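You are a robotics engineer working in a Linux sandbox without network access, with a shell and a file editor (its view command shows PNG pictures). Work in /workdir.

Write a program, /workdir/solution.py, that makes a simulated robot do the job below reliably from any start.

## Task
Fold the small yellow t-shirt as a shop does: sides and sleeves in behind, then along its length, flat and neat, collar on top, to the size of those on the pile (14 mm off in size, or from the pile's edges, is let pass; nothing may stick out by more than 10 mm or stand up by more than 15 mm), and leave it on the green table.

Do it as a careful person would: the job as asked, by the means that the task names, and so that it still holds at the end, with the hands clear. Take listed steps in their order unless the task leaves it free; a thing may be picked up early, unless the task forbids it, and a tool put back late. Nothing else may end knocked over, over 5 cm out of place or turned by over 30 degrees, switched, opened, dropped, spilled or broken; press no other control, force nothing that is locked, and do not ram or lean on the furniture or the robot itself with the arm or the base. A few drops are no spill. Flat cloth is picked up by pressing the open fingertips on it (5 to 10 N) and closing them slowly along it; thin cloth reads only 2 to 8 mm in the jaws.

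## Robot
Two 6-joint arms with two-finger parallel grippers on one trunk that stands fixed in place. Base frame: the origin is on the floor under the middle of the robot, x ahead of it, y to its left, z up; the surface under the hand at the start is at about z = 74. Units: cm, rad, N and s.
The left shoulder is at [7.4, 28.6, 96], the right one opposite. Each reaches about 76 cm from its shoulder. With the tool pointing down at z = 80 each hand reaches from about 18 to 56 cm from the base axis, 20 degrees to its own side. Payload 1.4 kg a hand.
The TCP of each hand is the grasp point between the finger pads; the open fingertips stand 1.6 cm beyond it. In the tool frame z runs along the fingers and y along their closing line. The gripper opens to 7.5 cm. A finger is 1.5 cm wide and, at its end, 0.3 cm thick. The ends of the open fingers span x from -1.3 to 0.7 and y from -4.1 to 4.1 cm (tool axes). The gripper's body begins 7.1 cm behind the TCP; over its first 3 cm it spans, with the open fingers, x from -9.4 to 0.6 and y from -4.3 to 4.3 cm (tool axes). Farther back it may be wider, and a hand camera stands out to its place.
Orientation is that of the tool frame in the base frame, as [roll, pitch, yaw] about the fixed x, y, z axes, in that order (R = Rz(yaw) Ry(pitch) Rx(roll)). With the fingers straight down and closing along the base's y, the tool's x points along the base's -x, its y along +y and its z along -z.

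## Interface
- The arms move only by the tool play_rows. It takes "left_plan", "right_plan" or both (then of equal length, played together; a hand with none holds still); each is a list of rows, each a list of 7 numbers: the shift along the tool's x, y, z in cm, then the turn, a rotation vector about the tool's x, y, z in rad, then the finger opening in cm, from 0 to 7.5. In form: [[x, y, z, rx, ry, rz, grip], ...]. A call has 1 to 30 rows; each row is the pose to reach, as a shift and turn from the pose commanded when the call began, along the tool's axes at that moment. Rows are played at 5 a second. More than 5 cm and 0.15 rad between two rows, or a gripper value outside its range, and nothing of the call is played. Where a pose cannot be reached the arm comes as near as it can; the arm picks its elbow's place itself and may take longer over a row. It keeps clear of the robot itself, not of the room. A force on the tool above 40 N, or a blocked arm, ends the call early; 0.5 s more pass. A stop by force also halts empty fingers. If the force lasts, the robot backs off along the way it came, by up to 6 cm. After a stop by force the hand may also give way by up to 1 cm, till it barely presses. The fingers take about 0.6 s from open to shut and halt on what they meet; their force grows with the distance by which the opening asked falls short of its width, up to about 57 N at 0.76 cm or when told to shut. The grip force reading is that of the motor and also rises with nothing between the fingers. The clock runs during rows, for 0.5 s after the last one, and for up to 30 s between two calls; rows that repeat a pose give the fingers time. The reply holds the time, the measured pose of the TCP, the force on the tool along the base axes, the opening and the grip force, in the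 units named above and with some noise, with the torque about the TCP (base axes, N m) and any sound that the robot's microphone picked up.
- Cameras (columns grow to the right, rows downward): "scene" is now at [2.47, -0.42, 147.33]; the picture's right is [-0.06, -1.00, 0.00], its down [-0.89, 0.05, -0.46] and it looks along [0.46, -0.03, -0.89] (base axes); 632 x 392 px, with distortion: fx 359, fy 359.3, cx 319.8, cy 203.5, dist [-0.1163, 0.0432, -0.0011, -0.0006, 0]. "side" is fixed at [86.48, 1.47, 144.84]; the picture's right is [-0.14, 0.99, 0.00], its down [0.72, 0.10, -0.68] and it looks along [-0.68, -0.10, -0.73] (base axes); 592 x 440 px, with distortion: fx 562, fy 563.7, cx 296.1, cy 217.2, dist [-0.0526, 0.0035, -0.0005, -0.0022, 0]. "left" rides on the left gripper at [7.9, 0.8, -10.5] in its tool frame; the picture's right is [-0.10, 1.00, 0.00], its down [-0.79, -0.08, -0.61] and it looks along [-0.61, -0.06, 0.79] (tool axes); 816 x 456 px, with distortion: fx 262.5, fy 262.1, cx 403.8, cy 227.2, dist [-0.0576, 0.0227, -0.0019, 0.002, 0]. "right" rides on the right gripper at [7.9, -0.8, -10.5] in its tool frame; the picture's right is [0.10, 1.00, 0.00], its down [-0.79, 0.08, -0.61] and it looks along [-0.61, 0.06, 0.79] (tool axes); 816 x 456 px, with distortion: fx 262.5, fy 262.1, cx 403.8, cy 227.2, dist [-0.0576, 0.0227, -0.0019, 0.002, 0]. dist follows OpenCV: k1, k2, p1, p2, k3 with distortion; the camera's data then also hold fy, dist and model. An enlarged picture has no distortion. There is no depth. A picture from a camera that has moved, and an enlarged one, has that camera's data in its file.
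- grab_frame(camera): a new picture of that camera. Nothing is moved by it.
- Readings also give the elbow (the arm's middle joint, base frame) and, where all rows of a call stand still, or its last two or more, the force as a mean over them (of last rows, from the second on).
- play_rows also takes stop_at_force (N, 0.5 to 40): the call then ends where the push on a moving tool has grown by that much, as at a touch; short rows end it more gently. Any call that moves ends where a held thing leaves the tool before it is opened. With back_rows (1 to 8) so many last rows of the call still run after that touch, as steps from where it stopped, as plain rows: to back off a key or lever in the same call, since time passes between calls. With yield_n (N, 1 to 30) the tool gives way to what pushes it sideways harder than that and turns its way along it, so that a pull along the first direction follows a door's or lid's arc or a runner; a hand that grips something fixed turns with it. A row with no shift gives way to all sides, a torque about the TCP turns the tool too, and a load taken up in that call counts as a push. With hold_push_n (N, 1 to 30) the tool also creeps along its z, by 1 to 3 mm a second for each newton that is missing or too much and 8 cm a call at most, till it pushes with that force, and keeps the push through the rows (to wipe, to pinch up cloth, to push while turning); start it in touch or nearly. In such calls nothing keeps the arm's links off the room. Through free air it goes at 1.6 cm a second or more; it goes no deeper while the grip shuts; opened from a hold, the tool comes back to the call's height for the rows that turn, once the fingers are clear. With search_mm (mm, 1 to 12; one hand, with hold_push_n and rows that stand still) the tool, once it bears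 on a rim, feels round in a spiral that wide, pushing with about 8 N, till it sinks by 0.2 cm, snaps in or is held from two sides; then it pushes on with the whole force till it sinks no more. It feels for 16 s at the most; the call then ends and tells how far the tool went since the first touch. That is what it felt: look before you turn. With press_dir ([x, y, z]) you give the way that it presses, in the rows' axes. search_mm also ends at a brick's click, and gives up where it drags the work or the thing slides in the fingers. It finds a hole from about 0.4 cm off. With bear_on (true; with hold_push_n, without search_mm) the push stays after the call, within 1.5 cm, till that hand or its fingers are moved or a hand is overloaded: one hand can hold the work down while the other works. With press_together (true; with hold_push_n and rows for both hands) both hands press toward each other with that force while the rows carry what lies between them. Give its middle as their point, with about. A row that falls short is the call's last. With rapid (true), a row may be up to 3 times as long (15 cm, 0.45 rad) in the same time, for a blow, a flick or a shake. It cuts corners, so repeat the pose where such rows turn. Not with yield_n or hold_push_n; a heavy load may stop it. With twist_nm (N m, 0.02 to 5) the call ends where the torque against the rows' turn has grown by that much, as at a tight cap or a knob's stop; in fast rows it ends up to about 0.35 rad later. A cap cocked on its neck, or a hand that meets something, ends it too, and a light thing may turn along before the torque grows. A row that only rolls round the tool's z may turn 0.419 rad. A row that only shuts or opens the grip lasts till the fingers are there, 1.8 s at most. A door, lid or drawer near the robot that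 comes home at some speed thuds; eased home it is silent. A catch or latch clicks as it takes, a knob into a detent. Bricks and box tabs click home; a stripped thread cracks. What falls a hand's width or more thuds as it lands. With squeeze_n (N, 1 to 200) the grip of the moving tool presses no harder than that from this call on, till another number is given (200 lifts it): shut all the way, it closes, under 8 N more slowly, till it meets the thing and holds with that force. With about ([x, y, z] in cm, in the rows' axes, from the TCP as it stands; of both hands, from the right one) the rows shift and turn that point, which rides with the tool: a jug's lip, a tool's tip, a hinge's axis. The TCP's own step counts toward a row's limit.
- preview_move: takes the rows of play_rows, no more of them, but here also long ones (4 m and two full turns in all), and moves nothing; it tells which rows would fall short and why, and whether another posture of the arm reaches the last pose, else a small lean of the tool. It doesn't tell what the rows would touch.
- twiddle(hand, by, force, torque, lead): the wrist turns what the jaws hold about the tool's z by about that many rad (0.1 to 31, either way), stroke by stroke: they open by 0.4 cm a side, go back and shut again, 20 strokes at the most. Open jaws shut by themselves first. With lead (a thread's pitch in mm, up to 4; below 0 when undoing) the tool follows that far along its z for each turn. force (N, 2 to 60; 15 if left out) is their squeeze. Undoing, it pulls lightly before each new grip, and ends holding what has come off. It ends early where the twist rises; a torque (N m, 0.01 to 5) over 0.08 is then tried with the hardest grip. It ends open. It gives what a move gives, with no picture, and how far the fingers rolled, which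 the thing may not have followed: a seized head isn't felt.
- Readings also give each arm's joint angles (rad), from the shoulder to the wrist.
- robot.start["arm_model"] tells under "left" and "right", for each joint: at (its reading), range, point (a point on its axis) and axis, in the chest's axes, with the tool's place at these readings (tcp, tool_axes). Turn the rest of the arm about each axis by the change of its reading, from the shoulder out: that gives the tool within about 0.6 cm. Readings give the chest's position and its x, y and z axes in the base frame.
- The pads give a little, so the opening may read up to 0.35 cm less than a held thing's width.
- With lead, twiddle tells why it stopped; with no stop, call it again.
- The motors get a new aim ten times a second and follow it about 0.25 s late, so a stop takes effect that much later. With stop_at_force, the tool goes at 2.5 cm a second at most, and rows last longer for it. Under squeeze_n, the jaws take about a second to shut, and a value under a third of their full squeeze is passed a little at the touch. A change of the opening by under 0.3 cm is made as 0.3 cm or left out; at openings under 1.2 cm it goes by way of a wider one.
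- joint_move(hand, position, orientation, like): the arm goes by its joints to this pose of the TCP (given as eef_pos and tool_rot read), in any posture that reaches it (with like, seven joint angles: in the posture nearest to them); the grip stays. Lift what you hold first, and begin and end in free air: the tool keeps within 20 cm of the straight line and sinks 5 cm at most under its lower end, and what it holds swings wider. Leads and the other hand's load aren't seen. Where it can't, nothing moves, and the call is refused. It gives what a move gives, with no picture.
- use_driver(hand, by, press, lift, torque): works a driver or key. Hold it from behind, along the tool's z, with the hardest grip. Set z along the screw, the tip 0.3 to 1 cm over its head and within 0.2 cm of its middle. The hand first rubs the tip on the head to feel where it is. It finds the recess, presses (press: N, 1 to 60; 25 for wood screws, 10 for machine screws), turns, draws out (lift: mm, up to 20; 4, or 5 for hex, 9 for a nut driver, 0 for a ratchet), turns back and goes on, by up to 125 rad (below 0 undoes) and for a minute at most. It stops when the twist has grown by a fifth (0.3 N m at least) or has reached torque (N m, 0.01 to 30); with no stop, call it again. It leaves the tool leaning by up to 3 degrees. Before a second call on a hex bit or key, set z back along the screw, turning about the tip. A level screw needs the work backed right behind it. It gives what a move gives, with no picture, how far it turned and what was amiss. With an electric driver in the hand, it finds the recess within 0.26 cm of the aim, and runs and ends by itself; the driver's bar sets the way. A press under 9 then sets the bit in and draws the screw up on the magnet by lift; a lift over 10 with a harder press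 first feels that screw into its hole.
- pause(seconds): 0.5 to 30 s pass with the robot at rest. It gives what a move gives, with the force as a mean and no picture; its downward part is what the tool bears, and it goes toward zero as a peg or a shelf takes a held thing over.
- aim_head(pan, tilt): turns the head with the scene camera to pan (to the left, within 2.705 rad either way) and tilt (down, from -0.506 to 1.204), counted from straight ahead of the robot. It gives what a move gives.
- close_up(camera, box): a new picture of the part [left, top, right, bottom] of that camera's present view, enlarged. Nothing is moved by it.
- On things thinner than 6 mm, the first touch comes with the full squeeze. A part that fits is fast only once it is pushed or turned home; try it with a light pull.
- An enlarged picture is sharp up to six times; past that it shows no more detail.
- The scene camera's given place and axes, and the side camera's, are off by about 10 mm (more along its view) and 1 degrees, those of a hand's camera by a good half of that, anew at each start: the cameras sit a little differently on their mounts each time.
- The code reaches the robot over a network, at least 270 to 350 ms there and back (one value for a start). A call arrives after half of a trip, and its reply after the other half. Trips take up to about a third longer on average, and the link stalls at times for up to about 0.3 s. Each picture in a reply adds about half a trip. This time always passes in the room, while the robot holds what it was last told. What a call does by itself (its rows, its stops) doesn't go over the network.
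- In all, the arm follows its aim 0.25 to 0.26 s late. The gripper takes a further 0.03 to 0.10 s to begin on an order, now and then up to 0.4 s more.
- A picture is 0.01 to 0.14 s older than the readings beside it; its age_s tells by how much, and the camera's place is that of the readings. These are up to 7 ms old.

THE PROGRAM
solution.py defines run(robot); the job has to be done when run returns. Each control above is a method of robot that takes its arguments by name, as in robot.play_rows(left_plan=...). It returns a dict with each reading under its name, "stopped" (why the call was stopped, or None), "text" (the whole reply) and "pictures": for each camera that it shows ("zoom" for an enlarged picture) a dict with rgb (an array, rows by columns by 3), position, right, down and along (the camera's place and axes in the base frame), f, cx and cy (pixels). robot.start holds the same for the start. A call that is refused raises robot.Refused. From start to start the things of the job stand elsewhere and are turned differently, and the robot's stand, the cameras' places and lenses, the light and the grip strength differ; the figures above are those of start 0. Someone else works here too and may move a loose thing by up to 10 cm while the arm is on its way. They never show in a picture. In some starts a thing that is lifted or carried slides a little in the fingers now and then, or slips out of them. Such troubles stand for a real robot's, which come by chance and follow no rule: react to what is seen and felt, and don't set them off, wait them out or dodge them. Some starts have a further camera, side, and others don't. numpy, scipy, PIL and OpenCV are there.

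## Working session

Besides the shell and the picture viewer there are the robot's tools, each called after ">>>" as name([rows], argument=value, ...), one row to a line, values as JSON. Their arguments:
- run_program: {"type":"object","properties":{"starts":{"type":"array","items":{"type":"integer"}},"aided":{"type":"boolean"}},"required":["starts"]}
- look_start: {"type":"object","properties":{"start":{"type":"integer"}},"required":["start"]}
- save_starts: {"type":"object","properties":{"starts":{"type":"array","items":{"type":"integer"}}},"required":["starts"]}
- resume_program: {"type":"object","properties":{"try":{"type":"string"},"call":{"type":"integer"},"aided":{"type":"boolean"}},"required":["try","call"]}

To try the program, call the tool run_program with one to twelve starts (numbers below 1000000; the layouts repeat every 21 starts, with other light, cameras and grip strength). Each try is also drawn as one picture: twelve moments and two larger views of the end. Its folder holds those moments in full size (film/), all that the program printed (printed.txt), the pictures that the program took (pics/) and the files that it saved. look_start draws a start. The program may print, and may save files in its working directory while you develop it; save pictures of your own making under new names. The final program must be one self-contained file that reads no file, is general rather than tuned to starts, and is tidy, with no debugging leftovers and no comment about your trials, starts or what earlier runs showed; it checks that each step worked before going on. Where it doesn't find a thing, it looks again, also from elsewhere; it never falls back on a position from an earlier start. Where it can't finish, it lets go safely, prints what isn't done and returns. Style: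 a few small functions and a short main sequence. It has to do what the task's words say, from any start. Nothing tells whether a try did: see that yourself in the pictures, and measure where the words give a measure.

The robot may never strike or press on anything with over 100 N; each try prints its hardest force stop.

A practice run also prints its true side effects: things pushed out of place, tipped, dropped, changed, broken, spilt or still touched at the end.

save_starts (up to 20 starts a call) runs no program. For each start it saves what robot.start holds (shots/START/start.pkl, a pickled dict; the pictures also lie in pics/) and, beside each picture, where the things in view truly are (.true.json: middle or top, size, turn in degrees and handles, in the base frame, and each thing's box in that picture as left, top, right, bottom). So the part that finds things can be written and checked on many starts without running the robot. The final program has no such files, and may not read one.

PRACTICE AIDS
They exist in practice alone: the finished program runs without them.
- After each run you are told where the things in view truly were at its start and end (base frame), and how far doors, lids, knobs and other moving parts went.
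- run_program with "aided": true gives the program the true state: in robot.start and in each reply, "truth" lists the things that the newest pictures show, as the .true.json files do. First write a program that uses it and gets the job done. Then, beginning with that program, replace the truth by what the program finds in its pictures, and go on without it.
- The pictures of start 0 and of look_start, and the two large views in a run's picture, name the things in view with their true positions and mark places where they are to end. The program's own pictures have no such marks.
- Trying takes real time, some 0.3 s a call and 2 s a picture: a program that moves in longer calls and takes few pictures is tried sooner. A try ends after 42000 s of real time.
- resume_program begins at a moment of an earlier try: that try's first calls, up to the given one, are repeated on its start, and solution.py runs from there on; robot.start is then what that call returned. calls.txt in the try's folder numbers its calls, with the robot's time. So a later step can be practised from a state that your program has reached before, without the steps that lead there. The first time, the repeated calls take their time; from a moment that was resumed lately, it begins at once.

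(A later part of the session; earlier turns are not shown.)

View /workdir/tmp/scenes_a.png

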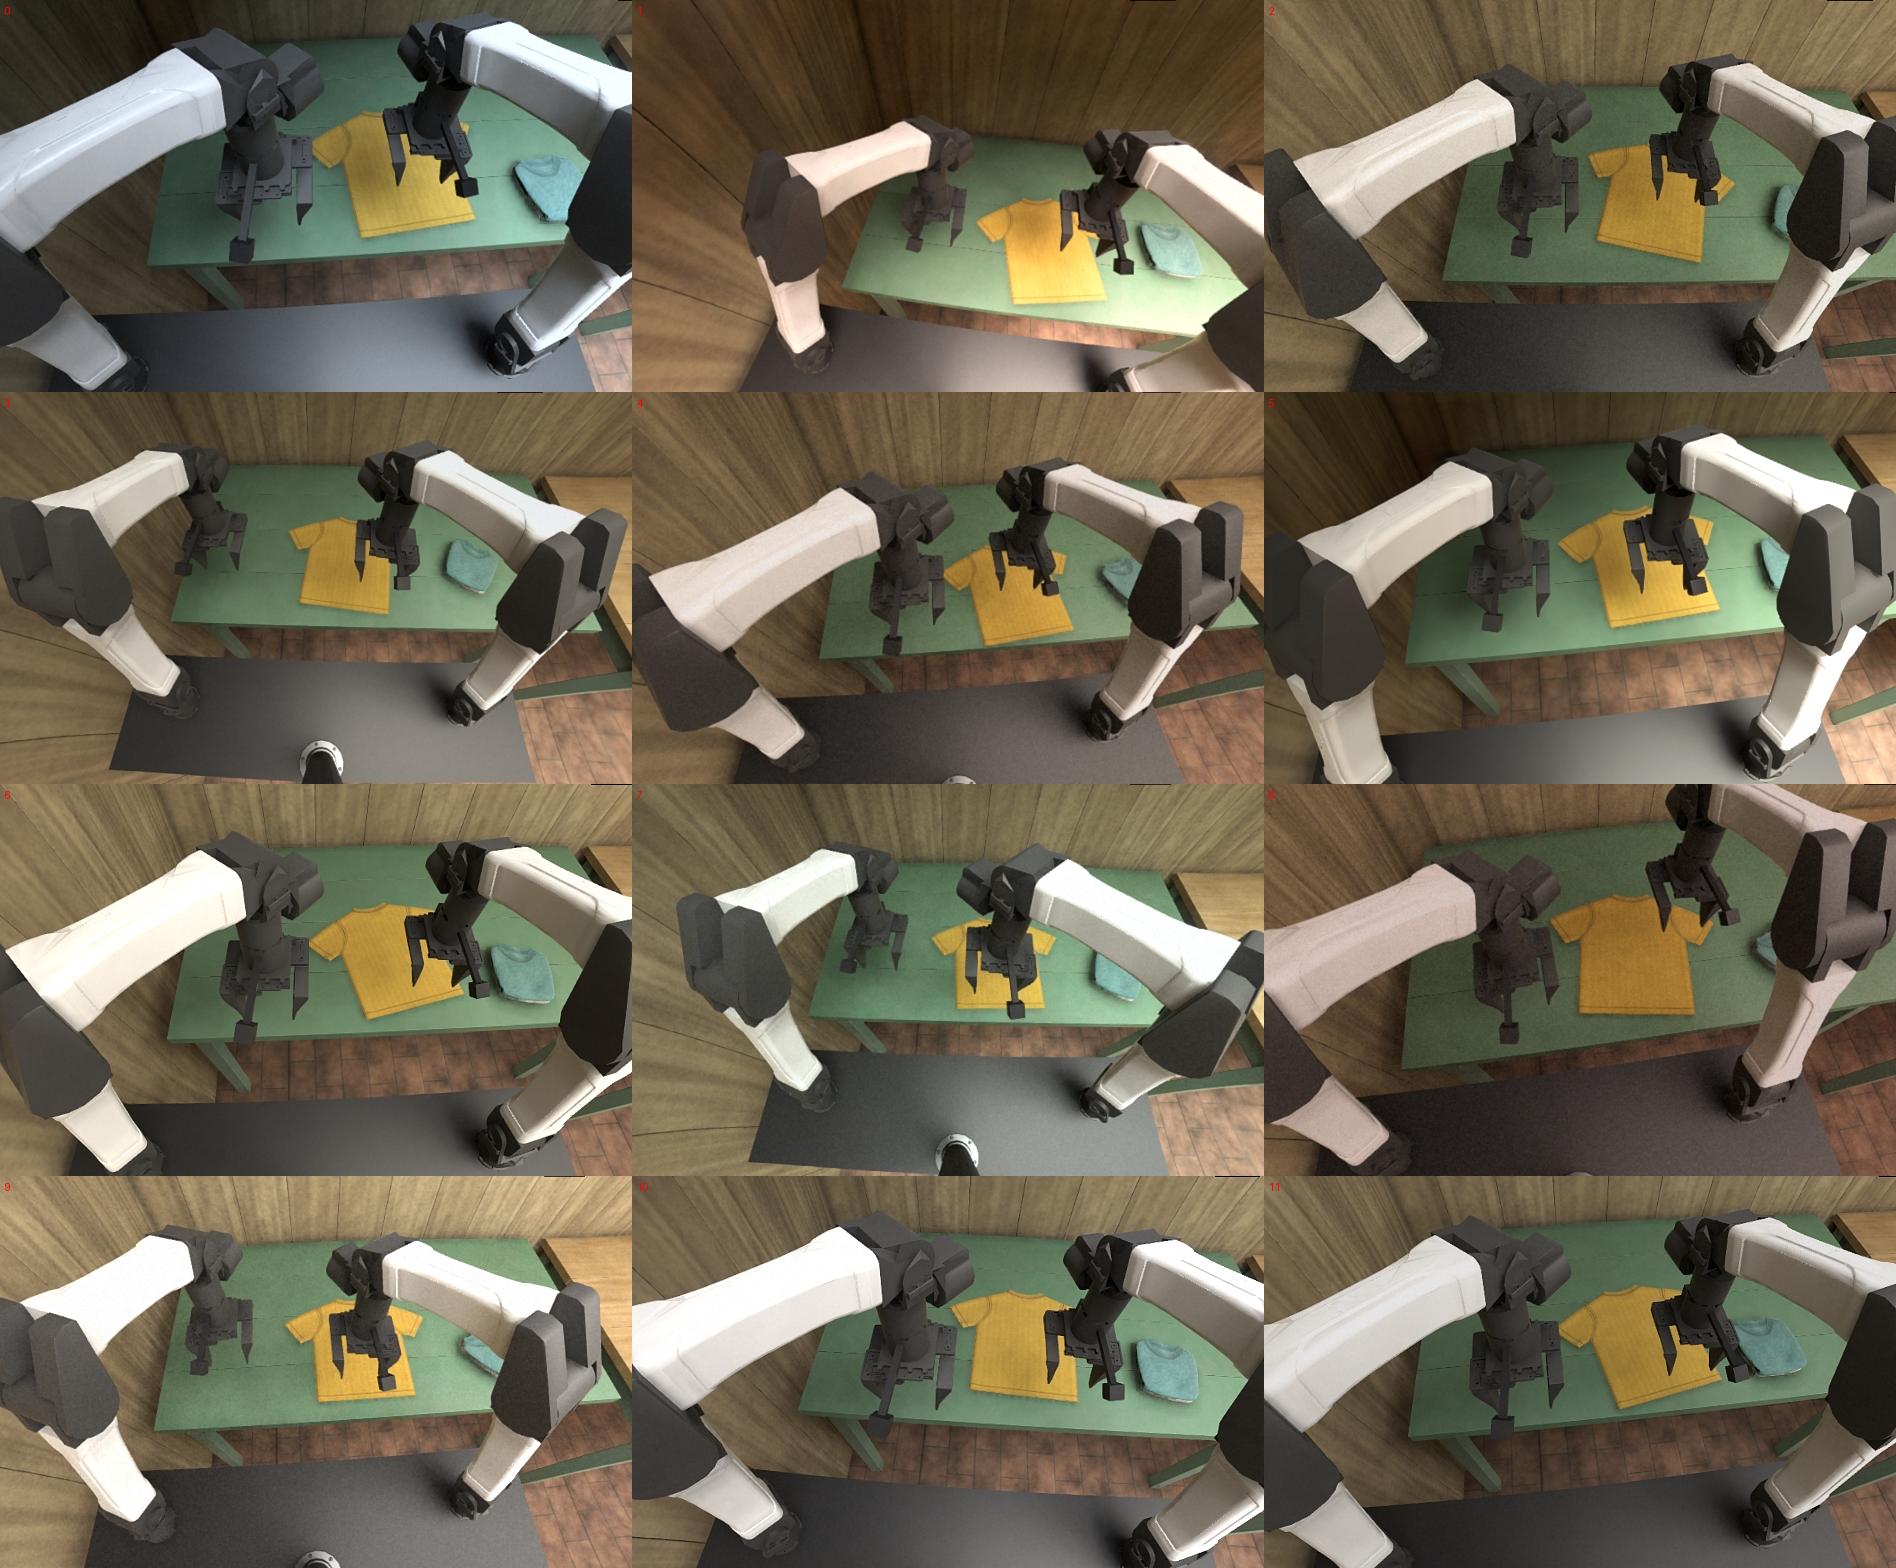

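View /workdir/tmp/scenes_b.png

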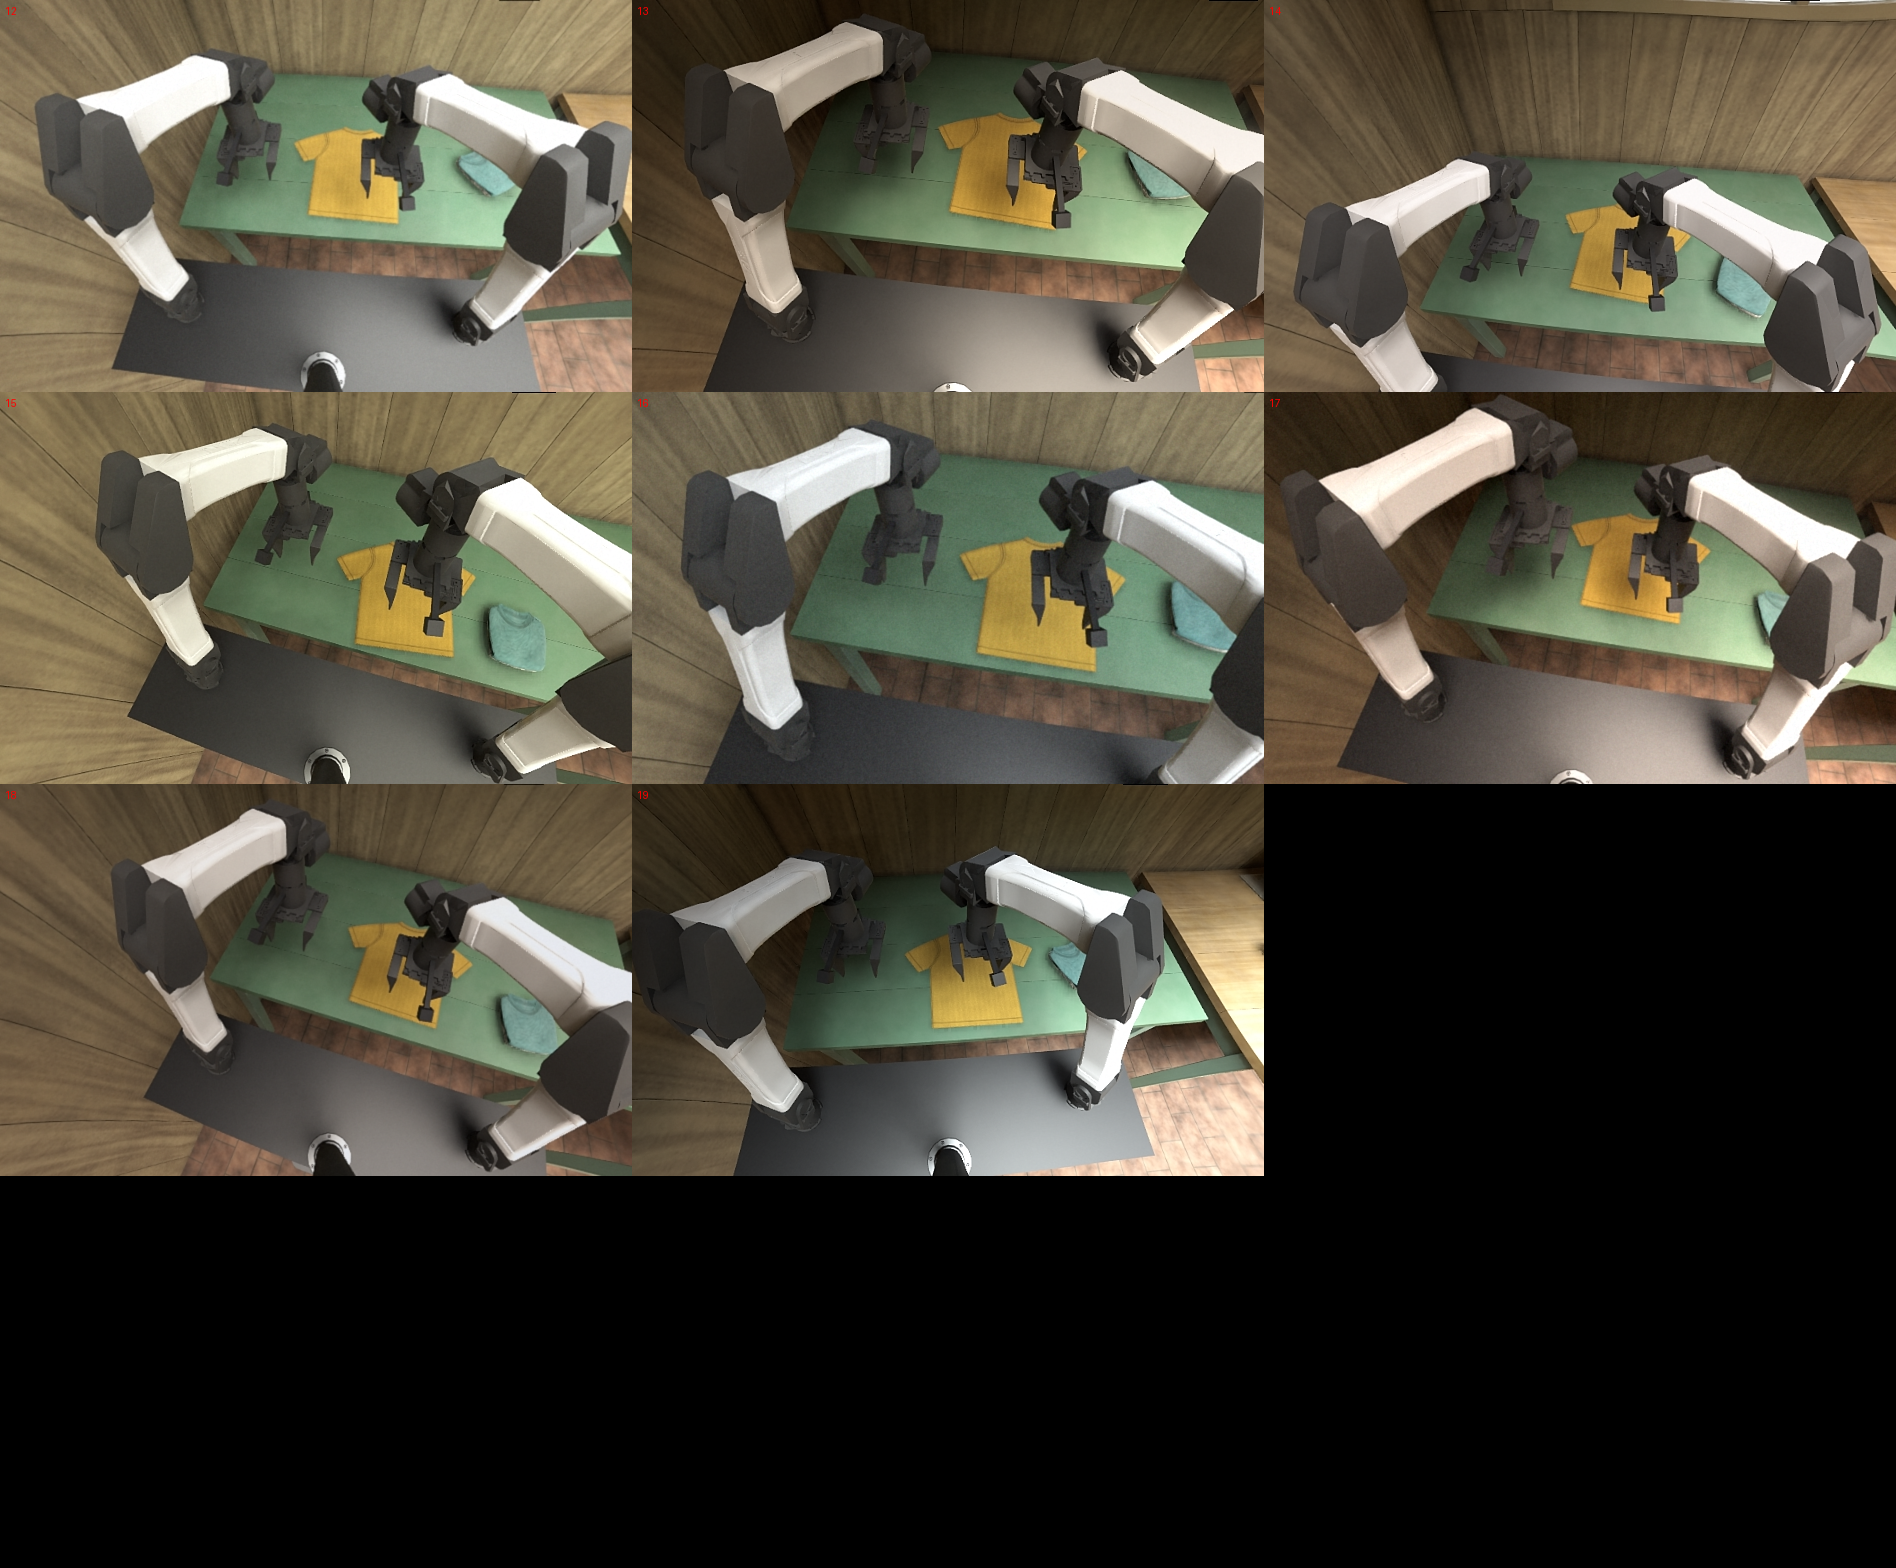

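```bash
cd /workdir && cat > kin.py <<'EOF'
import numpy as np, pickle
from scipy.spatial.transform import Rotation as Rot
class Arm:
    def __init__(s, m, chest=(0,0,96.0)):
        idx=[0,1,3,4,5,6]
        s.at=np.array(m['at'])[idx]; s.rng=np.array(m['range'])[idx]
        s.p=np.array(m['point'])[idx]+chest; s.a=np.array(m['axis'])[idx]; s.a/=np.linalg.norm(s.a,axis=1)[:,None]
        s.tcp=np.array(m['tcp'])+chest; s.R=np.array(m['tool_axes']).T
    def fk(s,q,jac=False):
        R=np.eye(3); t=np.zeros(3); P=[];A=[]
        for p,a,d in zip(s.p,s.a,q-s.at):
            P.append(R@p+t);A.append(R@a)
            Ri=Rot.from_rotvec(a*d).as_matrix()
            t=t+R@(p-Ri@p); R=R@Ri
        x=R@s.tcp+t
        if jac:
            P=np.array(P);A=np.array(A)
            return x,R@s.R,np.vstack([np.cross(A,x-P).T,A.T]),P
        return x,R@s.R
    def ik(s,x,R,q=None,n=60):
        q=s.at.copy() if q is None else q.copy()
        for i in range(n):
            xx,RR,J,_=s.fk(q,True)
            e=np.r_[x-xx,20*Rot.from_matrix(R@RR.T).as_rotvec()]
            if np.linalg.norm(e)<0.02: break
            J=J*np.array([1,1,1,20,20,20])[:,None]
            d=np.linalg.solve(J.T@J+1.0*np.eye(6),J.T@e)
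            d*=min(1,0.4/np.abs(d).max())
            q=np.clip(q+d,s.rng[:,0],s.rng[:,1])
        return q,np.linalg.norm(e)
def tool(az,tilt):
    return Rot.from_euler('z',az).as_matrix()@Rot.from_euler('y',-tilt).as_matrix()@np.diag([-1.,1,-1])
def load(s=0):
    d=pickle.load(open(f'/workdir/shots/{s}/start.pkl','rb'))
    return {h:Arm(d['arm_model'][h]) for h in('left','right')}
if __name__=='__main__':
    A=load()['right']
    for z in (75.5,82,90):
      for tilt in range(-15,90,15):
        ok=[]
        q=None
        for r in np.arange(20,80,1.0):
            q,e=A.ik(np.array([6+r,-30,z]),tool(0,np.radians(tilt)),q)
            if e<0.1: ok.append(r); qq=q
        print(z,tilt,(min(ok),max(ok),np.round(qq,2)) if ok else None)
EOF
python3 kin.py
```

```text
75.5 -15 (np.float64(20.0), np.float64(42.0), array([-0.  ,  1.33,  0.66,  1.41,  1.57, -0.  ]))
75.5 0 (np.float64(20.0), np.float64(49.0), array([-0.  ,  1.43,  0.38,  1.33,  1.57, -0.  ]))
75.5 15 (np.float64(20.0), np.float64(55.0), array([-0.  ,  1.36,  0.51,  1.01,  1.57, -0.  ]))
75.5 30 (np.float64(20.0), np.float64(61.0), array([-0.  ,  1.35,  0.59,  0.68,  1.57, -0.  ]))
75.5 45 (np.float64(25.0), np.float64(67.0), array([-0.  ,  1.44,  0.52,  0.39,  1.57, -0.  ]))
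75.5 60 (np.float64(32.0), np.float64(72.0), array([-0.  ,  1.62,  0.32,  0.15,  1.57, -0.  ]))
75.5 75 None
82 -15 (np.float64(20.0), np.float64(41.0), array([-0.  ,  1.17,  0.73,  1.51,  1.57, -0.  ]))
82 0 (np.float64(20.0), np.float64(48.0), array([-0.  ,  1.28,  0.44,  1.42,  1.57, -0.  ]))
82 15 (np.float64(20.0), np.float64(54.0), array([-0.  ,  1.22,  0.53,  1.12,  1.57, -0.  ]))
82 30 (np.float64(20.0), np.float64(61.0), array([-0.  ,  1.35,  0.34,  0.93,  1.57, -0.  ]))
82 45 (np.float64(22.0), np.float64(67.0), array([-0.  ,  1.38,  0.4 ,  0.58,  1.57, -0.  ]))
82 60 (np.float64(29.0), np.float64(72.0), array([-0.  ,  1.44,  0.43,  0.22,  1.57, -0.  ]))
82 75 (np.float64(40.0), np.float64(75.0), array([-0.  ,  1.49,  0.54, -0.2 ,  1.57, -0.  ]))
90 -15 (np.float64(20.0), np.float64(36.0), array([-0.  ,  0.82,  1.07,  1.52,  1.57, -0.  ]))
90 0 (np.float64(20.0), np.float64(45.0), array([-0.  ,  1.02,  0.62,  1.5 ,  1.57, -0.  ]))
90 15 (np.float64(20.0), np.float64(52.0), array([-0.  ,  1.11,  0.43,  1.33,  1.57, -0.  ]))
90 30 (np.float64(20.0), np.float64(59.0), array([-0.  ,  1.24,  0.24,  1.14,  1.57, -0.  ]))
90 45 (np.float64(20.0), np.float64(65.0), array([-0.  ,  1.15,  0.53,  0.68,  1.57, -0.  ]))
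90 60 (np.float64(20.0), np.float64(71.0), array([-0.  ,  1.27,  0.46,  0.36,  1.57, -0.  ]))
90 75 (np.float64(32.0), np.float64(75.0), array([-0.  ,  1.35,  0.52, -0.03,  1.57, -0.  ]))
```

```bash
cd /workdir && cat > solution.py <<'EOF'
import numpy as np, time, pickle
from scipy.spatial.transform import Rotation as Rot
def run(robot):
    s=robot.start
    print(s.get('truth'))
    t0=time.time()
    for h,sg in (('left',1),('right',-1)):
        r=robot.joint_move(hand=h,position=[22,sg*38,104],orientation=[3.14,0,3.14]) if h=='left' else robot.joint_move(hand=h,position=[18,-52,104],orientation=[3.14,0,3.14-1.0])
        print(r['text'],time.time()-t0)
    r=robot.aim_head(pan=-0.45,tilt=0.95)
    print(r['text'],list(r['pictures']))
    r=robot.grab_frame(camera='scene'); print(r['text'],r.keys(),time.time()-t0)
    p=r['pictures']['scene']
    def proj(x):
        d=np.array(x)-p['position']; return p['cx']+p['f']*(d@p['right'])/(d@p['along']),p['cy']+p['f']*(d@p['down'])/(d@p['along'])
    for c,w in (((52,-22,74),130),((66,-20,74),50),((42,-57,76),70)):
        u,v=proj(c)
        r=robot.close_up(camera='scene',box=[int(u-w),int(v-w*.75),int(u+w),int(v+w*.75)])
        print(r['text'],{k:(v.shape if k=='rgb' else v) for k,v in r['pictures']['zoom'].items()},time.time()-t0)
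    r=robot.grab_frame(camera='side')
    print(r.get('truth'))
EOF
```

```text
(no output)
```

>>> run_program(starts=[0], aided=true)

```text
start 0: the program crashed; ended at 0 s after 1 calls; force stops 0; side effects: none; picture: runs/003_start0/film.png
truly, at the start (base frame, cm): green table top [64.0, -30.0, 74.0], turned -90.0 degrees; small yellow t-shirt middle [52.1, -21.9, 74.2], its own corners (two of the hem, then the upper outer ends) [[35.4, -37.2, 74.2], [32.5, -10.4, 74.5], [58.6, -0.2, 74.3], [63.0, -41.7, 74.3]], the middle of its top edge [68.1, -20.2, 74.2], 100% lying open; folded teal t-shirt middle [41.4, -57.4, 77.0], turned -83.0 degrees; folded white t-shirt middle [42.6, -57.6, 75.0], turned -85.0 degrees
truly, at the end (base frame, cm): green table top [64.0, -30.0, 74.0], turned -90.0 degrees; small yellow t-shirt middle [52.1, -21.9, 74.2], its own corners (two of the hem, then the upper outer ends) [[35.4, -37.2, 74.2], [32.5, -10.4, 74.5], [58.6, -0.2, 74.3], [63.0, -41.7, 74.3]], the middle of its top edge [68.1, -20.2, 74.2], 100% lying open; folded teal t-shirt middle [41.4, -57.4, 77.0], turned -83.0 degrees; folded white t-shirt middle [42.6, -57.6, 75.0], turned -85.0 degrees
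[{'name': 'green table', 'top': [64.0, -30.0, 74.0], 'size': [130.0, 68.0], 'yaw': -90.0}, {'name': 'small yellow t-shirt', 'centre': [52.1, -21.9, 74.2], 'corners': [[58.6, -0.2, 74.3], [32.5, -10.4, 74.5], [35.4, -37.2, 74.2], [63.0, -41.7, 74.3]], 'top_z': 74.9, 'own_corners': [[35.4, -37.2, 74.2], [32.5, -10.4, 74.5], [58.6, -0.2, 74.3], [63.0, -41.7, 74.3]], 'lies_open': 1.0, 'neck': [68.1, -20.2, 74.2]}, {'name': 'folded teal t-shirt', 'centre': [41.4, -57.4, 77.0], 'size': [16.3, 17.8, 2.0], 'yaw': -83.0, 'tilt': 0, 'foot_top_z': [76.0, 78.0]}, {'name': 'folded white t-shirt', 'centre': [42.6, -57.6, 75.0], 'size': [16.3, 17.8, 2.0], 'yaw': -85.0, 'tilt': 0, 'foot_top_z': [73.8, 76.2]}]
Traceback (most recent call last):
  File "solution.py", line 8, in run
    r=robot.joint_move(hand=h,position=[22,sg*38,104],orientation=[3.14,0,3.14]) if h=='left' else robot.joint_move(hand=h,position=[18,-52,104],orientation=[3.14,0,3.14-1.0])
      ~~~~~~~~~~~~~~~~^^^^^^^^^^^^^^^^^^^^^^^^^^^^^^^^^^^^^^^^^^^^^^^^^^^^^^^^^^
Refused: it found no way there; nothing moved
```

```bash
cd /workdir && cat > solution.py <<'EOF'
import numpy as np, time, pickle
from scipy.spatial.transform import Rotation as Rot
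def tool(az,tilt):
    return Rot.from_euler('z',az)*Rot.from_euler('y',-tilt)*Rot.from_matrix(np.diag([-1.,1,-1]))
def rows(s,h,p,R,n,g=7.5):
    p0=np.array(s[h+'_eef_pos']); R0=Rot.from_euler('xyz',s[h+'_tool_rot'])
    d=R0.inv().apply(np.array(p)-p0); w=(R0.inv()*R).as_rotvec()
    return [list(map(float,np.r_[d*k/n,w*k/n,g])) for k in range(1,n+1)]
def run(robot):
    s=robot.start
    t0=time.time()
    r=robot.play_rows(left_plan=rows(s,'left',[32,24,98],tool(-0.2,0),14),right_plan=rows(s,'right',[14,-56,100],tool(-1.2,0),14))
    print(r['text'],list(r['pictures']),time.time()-t0)
    r=robot.aim_head(pan=-0.45,tilt=0.95)
    print(r['text'],list(r['pictures']))
    r=robot.grab_frame(camera='scene'); print(r['text'],r.keys(),time.time()-t0)
    p=r['pictures']['scene']
    def proj(x):
        d=np.array(x)-p['position']; return p['cx']+p['f']*(d@p['right'])/(d@p['along']),p['cy']+p['f']*(d@p['down'])/(d@p['along'])
    for c,w in (((52,-22,74),110),((66,-20,74),50),((42,-57,76),70)):
        u,v=proj(c)
        r=robot.close_up(camera='scene',box=[int(u-w),int(v-w*.75),int(u+w),int(v+w*.75)])
        print(r['text'],{k:(v.shape if k=='rgb' else v) for k,v in r['pictures']['zoom'].items()},time.time()-t0)
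    r=robot.grab_frame(camera='side')
EOF
```

```text
(no output)
```

>>> run_program(starts=[0], aided=true)

```text
start 0: the program ran to its end; ended at 8 s after 7 calls; force stops 0; side effects: none; picture: runs/004_start0/film.png
truly, at the start (base frame, cm): green table top [64.0, -30.0, 74.0], turned -90.0 degrees; small yellow t-shirt middle [52.1, -21.9, 74.2], its own corners (two of the hem, then the upper outer ends) [[35.4, -37.2, 74.2], [32.5, -10.4, 74.5], [58.6, -0.2, 74.3], [63.0, -41.7, 74.3]], the middle of its top edge [68.1, -20.2, 74.2], 100% lying open; folded teal t-shirt middle [41.4, -57.4, 77.0], turned -83.0 degrees; folded white t-shirt middle [42.6, -57.6, 75.0], turned -85.0 degrees
truly, at the end (base frame, cm): green table top [64.0, -30.0, 74.0], turned -90.0 degrees; small yellow t-shirt middle [52.1, -21.9, 74.2], its own corners (two of the hem, then the upper outer ends) [[35.4, -37.2, 74.2], [32.5, -10.4, 74.5], [58.6, -0.2, 74.3], [63.0, -41.7, 74.3]], the middle of its top edge [68.1, -20.2, 74.2], 100% lying open; folded teal t-shirt middle [41.4, -57.4, 77.0], turned -83.0 degrees; folded white t-shirt middle [42.6, -57.6, 75.0], turned -85.0 degrees
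, 0.04, 0.04]
left_grip_width: 7.49
left_finger_force: 0.0
left_joint angles: [0.227, 0.161, 0.0, 1.653, 1.344, 1.581, 0.035]
left_elbow: [12.0, 28.6, 122.1]
right_eef_pos: [13.96, -55.97, 99.82]
right_tool_rot: [-3.138, 0.01, 1.943]
right_force: [-0.7, 1.4, -0.5]
right_moment: [-0.03, 0.0, -0.01]
right_grip_width: 7.49
right_finger_force: 0.2
right_joint angles: [-1.262, 0.157, 0.0, 1.581, 1.393, 1.574, -0.063]
right_elbow: [7.89, -35.81, 122.09]
left joints allow a turn about the tool's z of: [2.094, -2.094]
right joints allow a turn about the tool's z of: [2.269, -2.094]
chest position: [-0.01, 0.01, 96.01]
chest axes: [[1.0, 0.0, 0.0], [0.0, 1.0, 0.0], [0.0, 0.0, 1.0]]
head pan, tilt: [-0.059, 1.089] [] 6.237549543380737
t: 5.2
left_eef_pos: [31.99, 24.0, 98.09]
left_tool_rot: [3.131, -0.014, 2.949]
left_force: [0.4, 0.3, 1.0]
left_moment: [0.0, -0.02, 0.03]
left_grip_width: 7.49
left_finger_force: 0.0
left_joint angles: [0.227, 0.159, 0.0, 1.653, 1.344, 1.581, 0.035]
left_elbow: [12.0, 28.6, 122.1]
right_eef_pos: [13.97, -56.01, 99.83]
right_tool_rot: [-3.138, 0.012, 1.943]
right_force: [-0.4, 0.5, -0.9]
right_moment: [-0.02, 0.01, 0.05]
right_grip_width: 7.49
right_finger_force: 0.2
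right_joint angles: [-1.262, 0.157, 0.0, 1.581, 1.391, 1.573, -0.063]
right_elbow: [7.89, -35.81, 122.09]
chest position: [-0.01, 0.01, 96.01]
chest axes: [[1.0, 0.0, 0.0], [0.0, 1.0, 0.0], [0.0, 0.0, 1.0]]
head pan, tilt: [-0.449, 0.949] []
taken dict_keys(['stopped', 'text', 'taken', 'truth', 'pictures']) 11.2257981300354
2.31 times; it has an f, cx and cy of its own {'position': array([  2.75,  -3.53, 148.4 ]), 'right': array([-0.4341, -0.9009,  0.    ]), 'down': array([-0.7326,  0.353 , -0.582 ]), 'along': array([ 0.5243, -0.2526, -0.8132]), 'f': 831.0, 'cx': 360.9, 'cy': 189.6, 'age_s': 0.036, 'rgb': (389, 632, 3)} 12.796124458312988
5.14 times; it has an f, cx and cy of its own {'position': array([  2.75,  -3.53, 148.4 ]), 'right': array([-0.4341, -0.9009,  0.    ]), 'down': array([-0.7326,  0.353 , -0.582 ]), 'along': array([ 0.5243, -0.2526, -0.8132]), 'f': 1843.7, 'cx': 559.0, 'cy': 365.7, 'age_s': 0.025, 'rgb': (389, 632, 3)} 14.329388618469238
3.59 times; it has an f, cx and cy of its own {'position': array([  2.75,  -3.53, 148.4 ]), 'right': array([-0.4341, -0.9009,  0.    ]), 'down': array([-0.7326,  0.353 , -0.582 ]), 'along': array([ 0.5243, -0.2526, -0.8132]), 'f': 1287.2, 'cx': -127.9, 'cy': 276.0, 'age_s': 0.044, 'rgb': (389, 632, 3)} 15.916429996490479
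```

```bash
cd /workdir && ls -R runs/004_start0; cat runs/004_start0/calls.txt; python3 -c "
from PIL import Image
import glob
fs=sorted(glob.glob('runs/004_start0/pics/*.png'))
fs=[f for f in fs if '000_' not in f][:4]
W=Image.new('RGB',(632*2,392*2))
for i,f in enumerate(fs): W.paste(Image.open(f),((i%2)*632,(i//2)*392))
W.save('tmp/a.png')"
```

```text
runs/004_start0:
calls.txt
film
film.png
pics
printed.txt
solution.py

runs/004_start0/film:
00_0s.png
01_0s.png
02_5s.png
03_5s.png
04_5s.png
05_5s.png
06_6s.png
07_6s.png
08_6s.png
09_6s.png
10_8s.png
11_8s.png

runs/004_start0/pics:
000_left.json
000_left.png
000_right.json
000_right.png
000_scene.json
000_scene.png
000_side.json
000_side.png
004_scene.json
004_scene.png
005_zoom.json
005_zoom.png
006_zoom.json
006_zoom.png
007_zoom.json
007_zoom.png
008_side.json
008_side.png
1 3.5 s play_rows
2 5.2 s aim_head
3 5.6 s grab_frame
4 6.1 s close_up
5 6.6 s close_up
6 7.1 s close_up
7 7.6 s grab_frame
```

View /workdir/tmp/a.png

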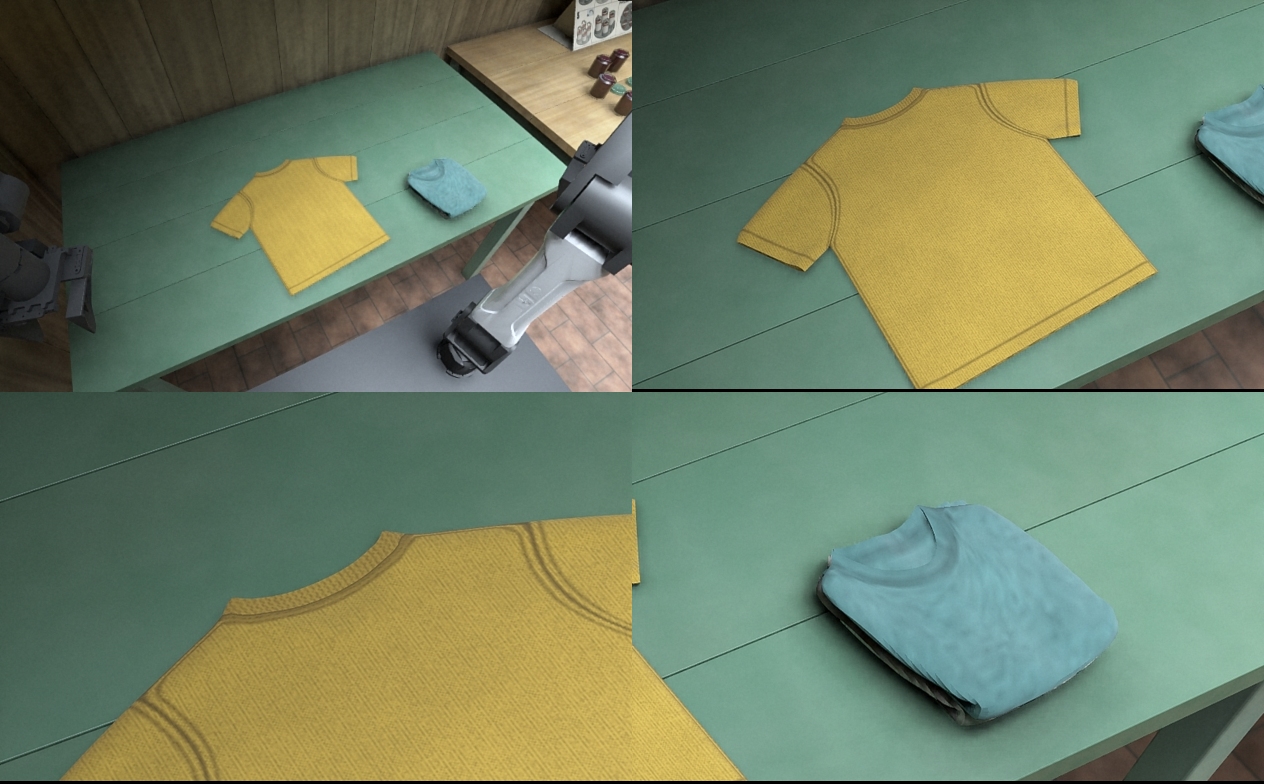

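View /workdir/runs/004_start0/film.png

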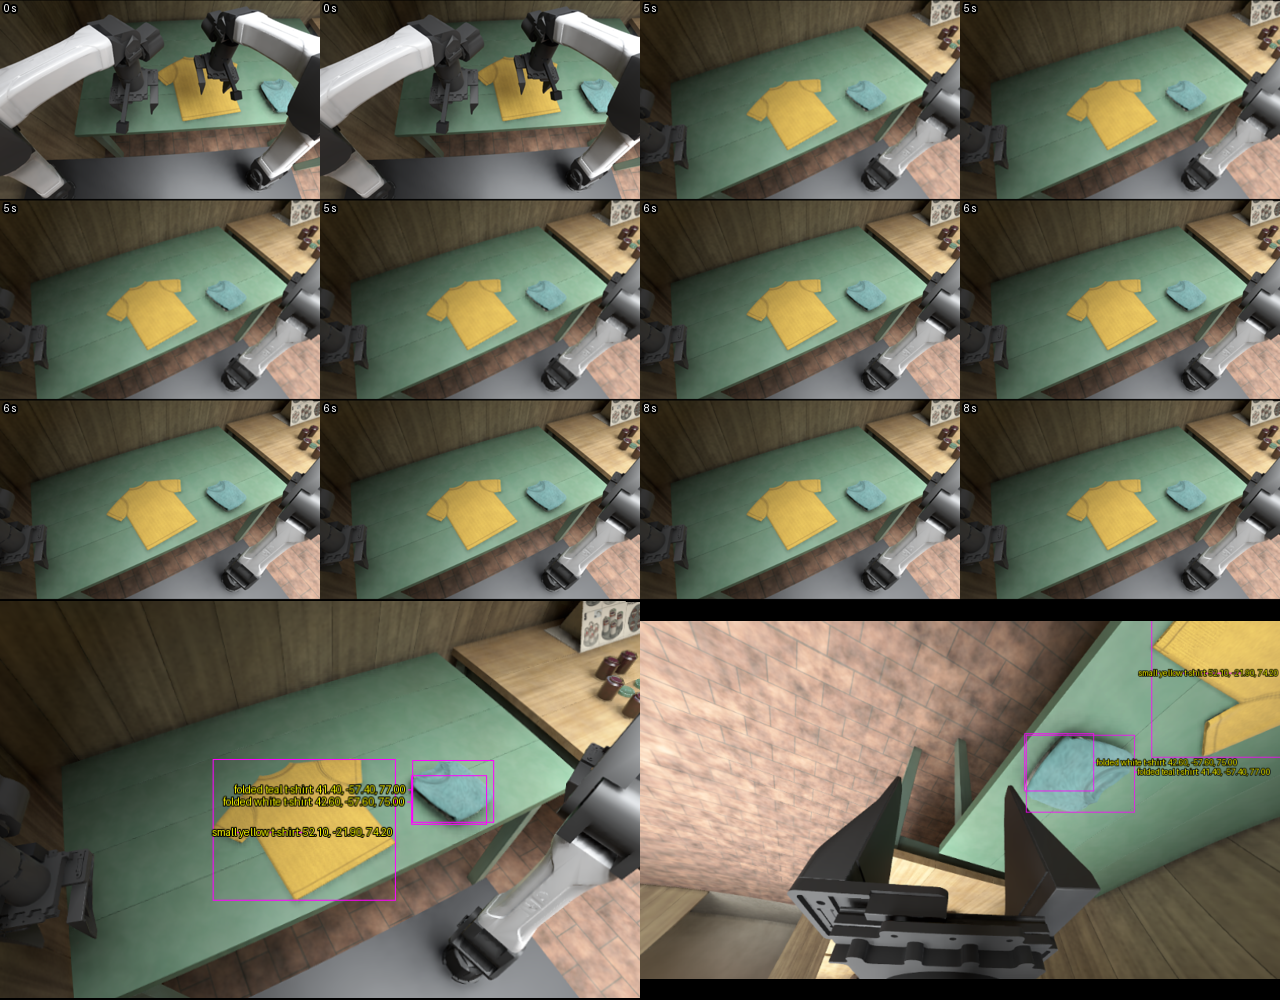

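```bash
cd /workdir
cat > lib.py <<'EOF'
import time
import cv2
import numpy as np
from scipy.spatial.transform import Rotation as Rot, Slerp
TZ=74.0
BASE={'left':np.array([6.,30]),'right':np.array([6.,-30])}
TIP=np.array([-0.3,0,1.6])
def tool(az,tilt):
    return Rot.from_euler('z',az)*Rot.from_euler('y',-tilt)*Rot.from_matrix(np.diag([-1.,1,-1]))
def project(p,X):
    d=np.asarray(X,float)-p['position']; z=d@p['along']
    x,y=d@p['right']/z,d@p['down']/z
    if p.get('dist') is not None:
        k1,k2,p1,p2,k3=p['dist']; r=np.minimum(x*x+y*y,4); g=1+k1*r+k2*r*r
        x,y=x*g+2*p1*x*y+p2*(r+2*x*x),y*g+p1*(r+2*y*y)+2*p2*x*y
    return np.stack([p['cx']+p['f']*x,p['cy']+p.get('fy',p['f'])*y],-1)
def ortho(p,c,half=30,res=0.1,z=TZ+0.3):
    s=np.arange(half,-half,-res); X,Y=np.meshgrid(c[0]+s,c[1]+s,indexing='ij')
    uv=project(p,np.stack([X,Y,np.full_like(X,z)],-1)).astype(np.float32)
    return cv2.remap(np.ascontiguousarray(p['rgb']),uv[...,0],uv[...,1],cv2.INTER_LINEAR)
class Bot:
    def __init__(b,robot):
        b.r=robot; b.s=dict(robot.start); b.n=0; b.t0=time.time()
        if 'left_eef_pos' not in b.s: b.s.update(robot.pause(seconds=0.5))
        b.g={h:(0 if b.s[h+'_grip_width']<1.0 else b.s[h+'_grip_width']) for h in BASE}
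        b.cam=None
    def pose(b,h):
        R=Rot.from_euler('xyz',b.s[h+'_tool_rot']); return np.array(b.s[h+'_eef_pos'])+R.apply(TIP),R
    def log(b,tag,hs):
        for h in hs:
            p,R=b.pose(h)
            print(f"[{b.s['t']:.0f}s/{time.time()-b.t0:.0f}] {tag} {h[0]} tip {np.round(p,2)} F {b.s[h+'_force']} w {b.s[h+'_grip_width']} ff {b.s[h+'_finger_force']}",b.s['stopped'] or '')
    def play(b,plans,tag='',**kw):
        b.s.update(b.r.play_rows(**{h+'_plan':[[float(v) for v in r] for r in p] for h,p in plans.items()},**kw))
        for h,p in plans.items(): b.g[h]=p[-1][6]
        b.log(tag,plans)
    def go(b,ways,step=3.0,tag='go',**kw):
        """ways: hand -> list of (tip, R[, grip]); equal lengths"""
        P={h:[b.pose(h)+(b.g[h],)] for h in ways}
        for h in ways:
            for w in ways[h]: P[h].append((np.array(w[0],float),w[1],w[2] if len(w)>2 else P[h][-1][2]))
        D={h:[P[h][0]] for h in ways}
        for i in range(len(next(iter(ways.values())))):
            n=int(np.ceil(max(max(np.linalg.norm(P[h][i+1][0]-P[h][i][0])/step,(P[h][i][1].inv()*P[h][i+1][1]).magnitude()/0.13,1e-3) for h in ways)))
            for h in ways:
                (p0,R0,g0),(p1,R1,g1)=P[h][i],P[h][i+1]; w=(R0.inv()*R1).as_rotvec()
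                D[h]+=[(p0+(p1-p0)*k/n,R0*Rot.from_rotvec(w*k/n),g0+(g1-g0)*k/n) for k in range(1,n+1)]
        N=len(next(iter(D.values())))
        for a in range(0,N-1,30):
            plans={}
            for h in ways:
                p0,R0,_=D[h][a]; t0=p0-R0.apply(TIP)
                plans[h]=[np.r_[R0.inv().apply(p-R.apply(TIP)-t0),(R0.inv()*R).as_rotvec(),np.clip(g,0,7.5)] for p,R,g in D[h][a+1:a+31]]
            b.play(plans,tag,**kw)
            if b.s['stopped']: break
    def zoom(b,c,half=30,name=None,camera='scene',res=0.1):
        if camera!='scene' or b.cam is None:
            p=b.r.grab_frame(camera=camera)['pictures'][camera]
            if camera=='scene': b.cam=p
        else: p=b.cam
        uv=project(p,[[c[0]+i*half,c[1]+j*half,TZ] for i in(-1,1) for j in(-1,1)])
        H,W=p['rgb'].shape[:2]
        lo=np.clip(uv.min(0),0,[W-20,H-20]);hi=np.clip(uv.max(0),20,[W,H])
        r=b.r.close_up(camera=camera,box=[int(v) for v in (*lo,*hi)]); p=r['pictures']['zoom']
        for o in r.get('truth') or []:
            if 'yellow' in o['name']: print('   truth',name,{k:o[k] for k in o if k in('own_corners','top_z','neck','lies_open')}); b.truth=o
        if name: b.save(ortho(p,c,half,res),name)
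        return p
    def snap(b,camera,name):
        p=b.r.grab_frame(camera=camera)['pictures'][camera]; b.save(p['rgb'],name+'_'+camera); return p
    def save(b,im,name):
        b.n+=1; cv2.imwrite(f'v{b.n:02d}_{name}.png',np.ascontiguousarray(im[...,::-1]))
    def head(b,c):
        b.s.update(b.r.aim_head(pan=float(np.arctan2(c[1],c[0]+3)),tilt=float(np.arctan2(148-TZ,np.hypot(*c[:2])-3)))); b.cam=None
PARK={'left':([30,24,96],tool(-0.2,0)),'right':([18,-54,96],tool(-1.0,0))}
def shirt_truth(s):
    o=[o for o in s['truth'] if 'yellow' in o['name']][0]
    c=np.array(o['own_corners'])[:,:2]; hem=(c[0]+c[1])/2; v=c[2]-c[3]; v/=np.linalg.norm(v)
    return hem,np.array([v[1],-v[0]]),v
EOF
cat > exp.py <<'EOF'
def pinch(b,h,xy,R,w=3.0,f=7,n=8):
    b.go({h:[([*xy,TZ+5],R,w)]},4,'over')
    b.go({h:[([*xy,TZ+1.2],R,w)]},2,'near')
    dn=list(map(float,R.inv().apply([0,0,-1])))
    b.play({h:[[0,0,0,0,0,0,w]]*8},'press',hold_push_n=f,press_dir=dn)
    print(b.s['text'][-400:])
    b.snap(h,'press')
    b.play({h:[[0,0,0,0,0,0,g] for g in np.linspace(w,0,n+1)[1:]]+[[0]*7]*2},'shut',hold_push_n=f,press_dir=dn)
    b.snap(h,'shut')
def run(robot):
    b=Bot(robot); hem,u,v=shirt_truth(robot.start); c=hem+17*u
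    b.go({h:[PARK[h]] for h in PARK},4.5)
    b.head(c); b.zoom(c,26,'start')
    h='right'; az=np.arctan2(u[1],u[0]); R=tool(az,0.5)
    P=lambda a,s,z=0:np.r_[hem+a*u+s*v,TZ+z]
    b.go({h:[(P(26,-18,12),R,3)]},4.5)
    pinch(b,h,P(25,-17.5)[:2],R)
    b.go({h:[(P(25,-17,3),R)]},1)
    b.snap(h,'lift')
    arc=[(P(25,-8.15-9*np.cos(a),1+7*np.sin(a)),R) for a in np.linspace(0.5,np.pi,10)]
    b.go({h:arc[:5]},2); b.zoom(c,26,'mid',camera='side');b.snap(h,'mid')
    b.go({h:arc[5:]},2); b.snap(h,'end')
    b.go({h:[(P(25,1.5,1.2),R,3),(P(25,3,6),R,3)]},1)
    b.go({h:[PARK[h]]},4.5)
    b.zoom(c,26,'after')
EOF
cat > mk.sh <<'EOF'
#!/bin/bash
cd /workdir; cat lib.py ${1:-exp.py} > solution.py; python3 -m py_compile solution.py
EOF
cat > sheet.py <<'EOF'
import sys,glob
from PIL import Image, ImageDraw
def sheet(fs,out='/workdir/tmp/a.png',W=1600,H=380):
    ims=[]
    for f in fs:
        im=Image.open(f).convert('RGB'); im=im.resize((int(im.width*H/im.height),H),Image.LANCZOS)
        ImageDraw.Draw(im).text((4,4),f.split('/')[-2][-12:]+' '+f.split('/')[-1][:-4],fill=(255,0,0)); ims.append(im)
    x=y=0;pos=[];mw=0
    for im in ims:
        if x+im.width>W: x=0;y+=H
        pos.append((x,y)); x+=im.width; mw=max(mw,x)
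    S=Image.new('RGB',(mw,y+H))
    for im,p in zip(ims,pos): S.paste(im,p)
    S.save(out)
if __name__=='__main__':
    H=int(sys.argv[1]); fs=[]
    for a in sys.argv[2:]: fs+=sorted(glob.glob(a))
    sheet(fs,H=H)
EOF
chmod +x mk.sh; ./mk.sh
```

```text
(no output)
```

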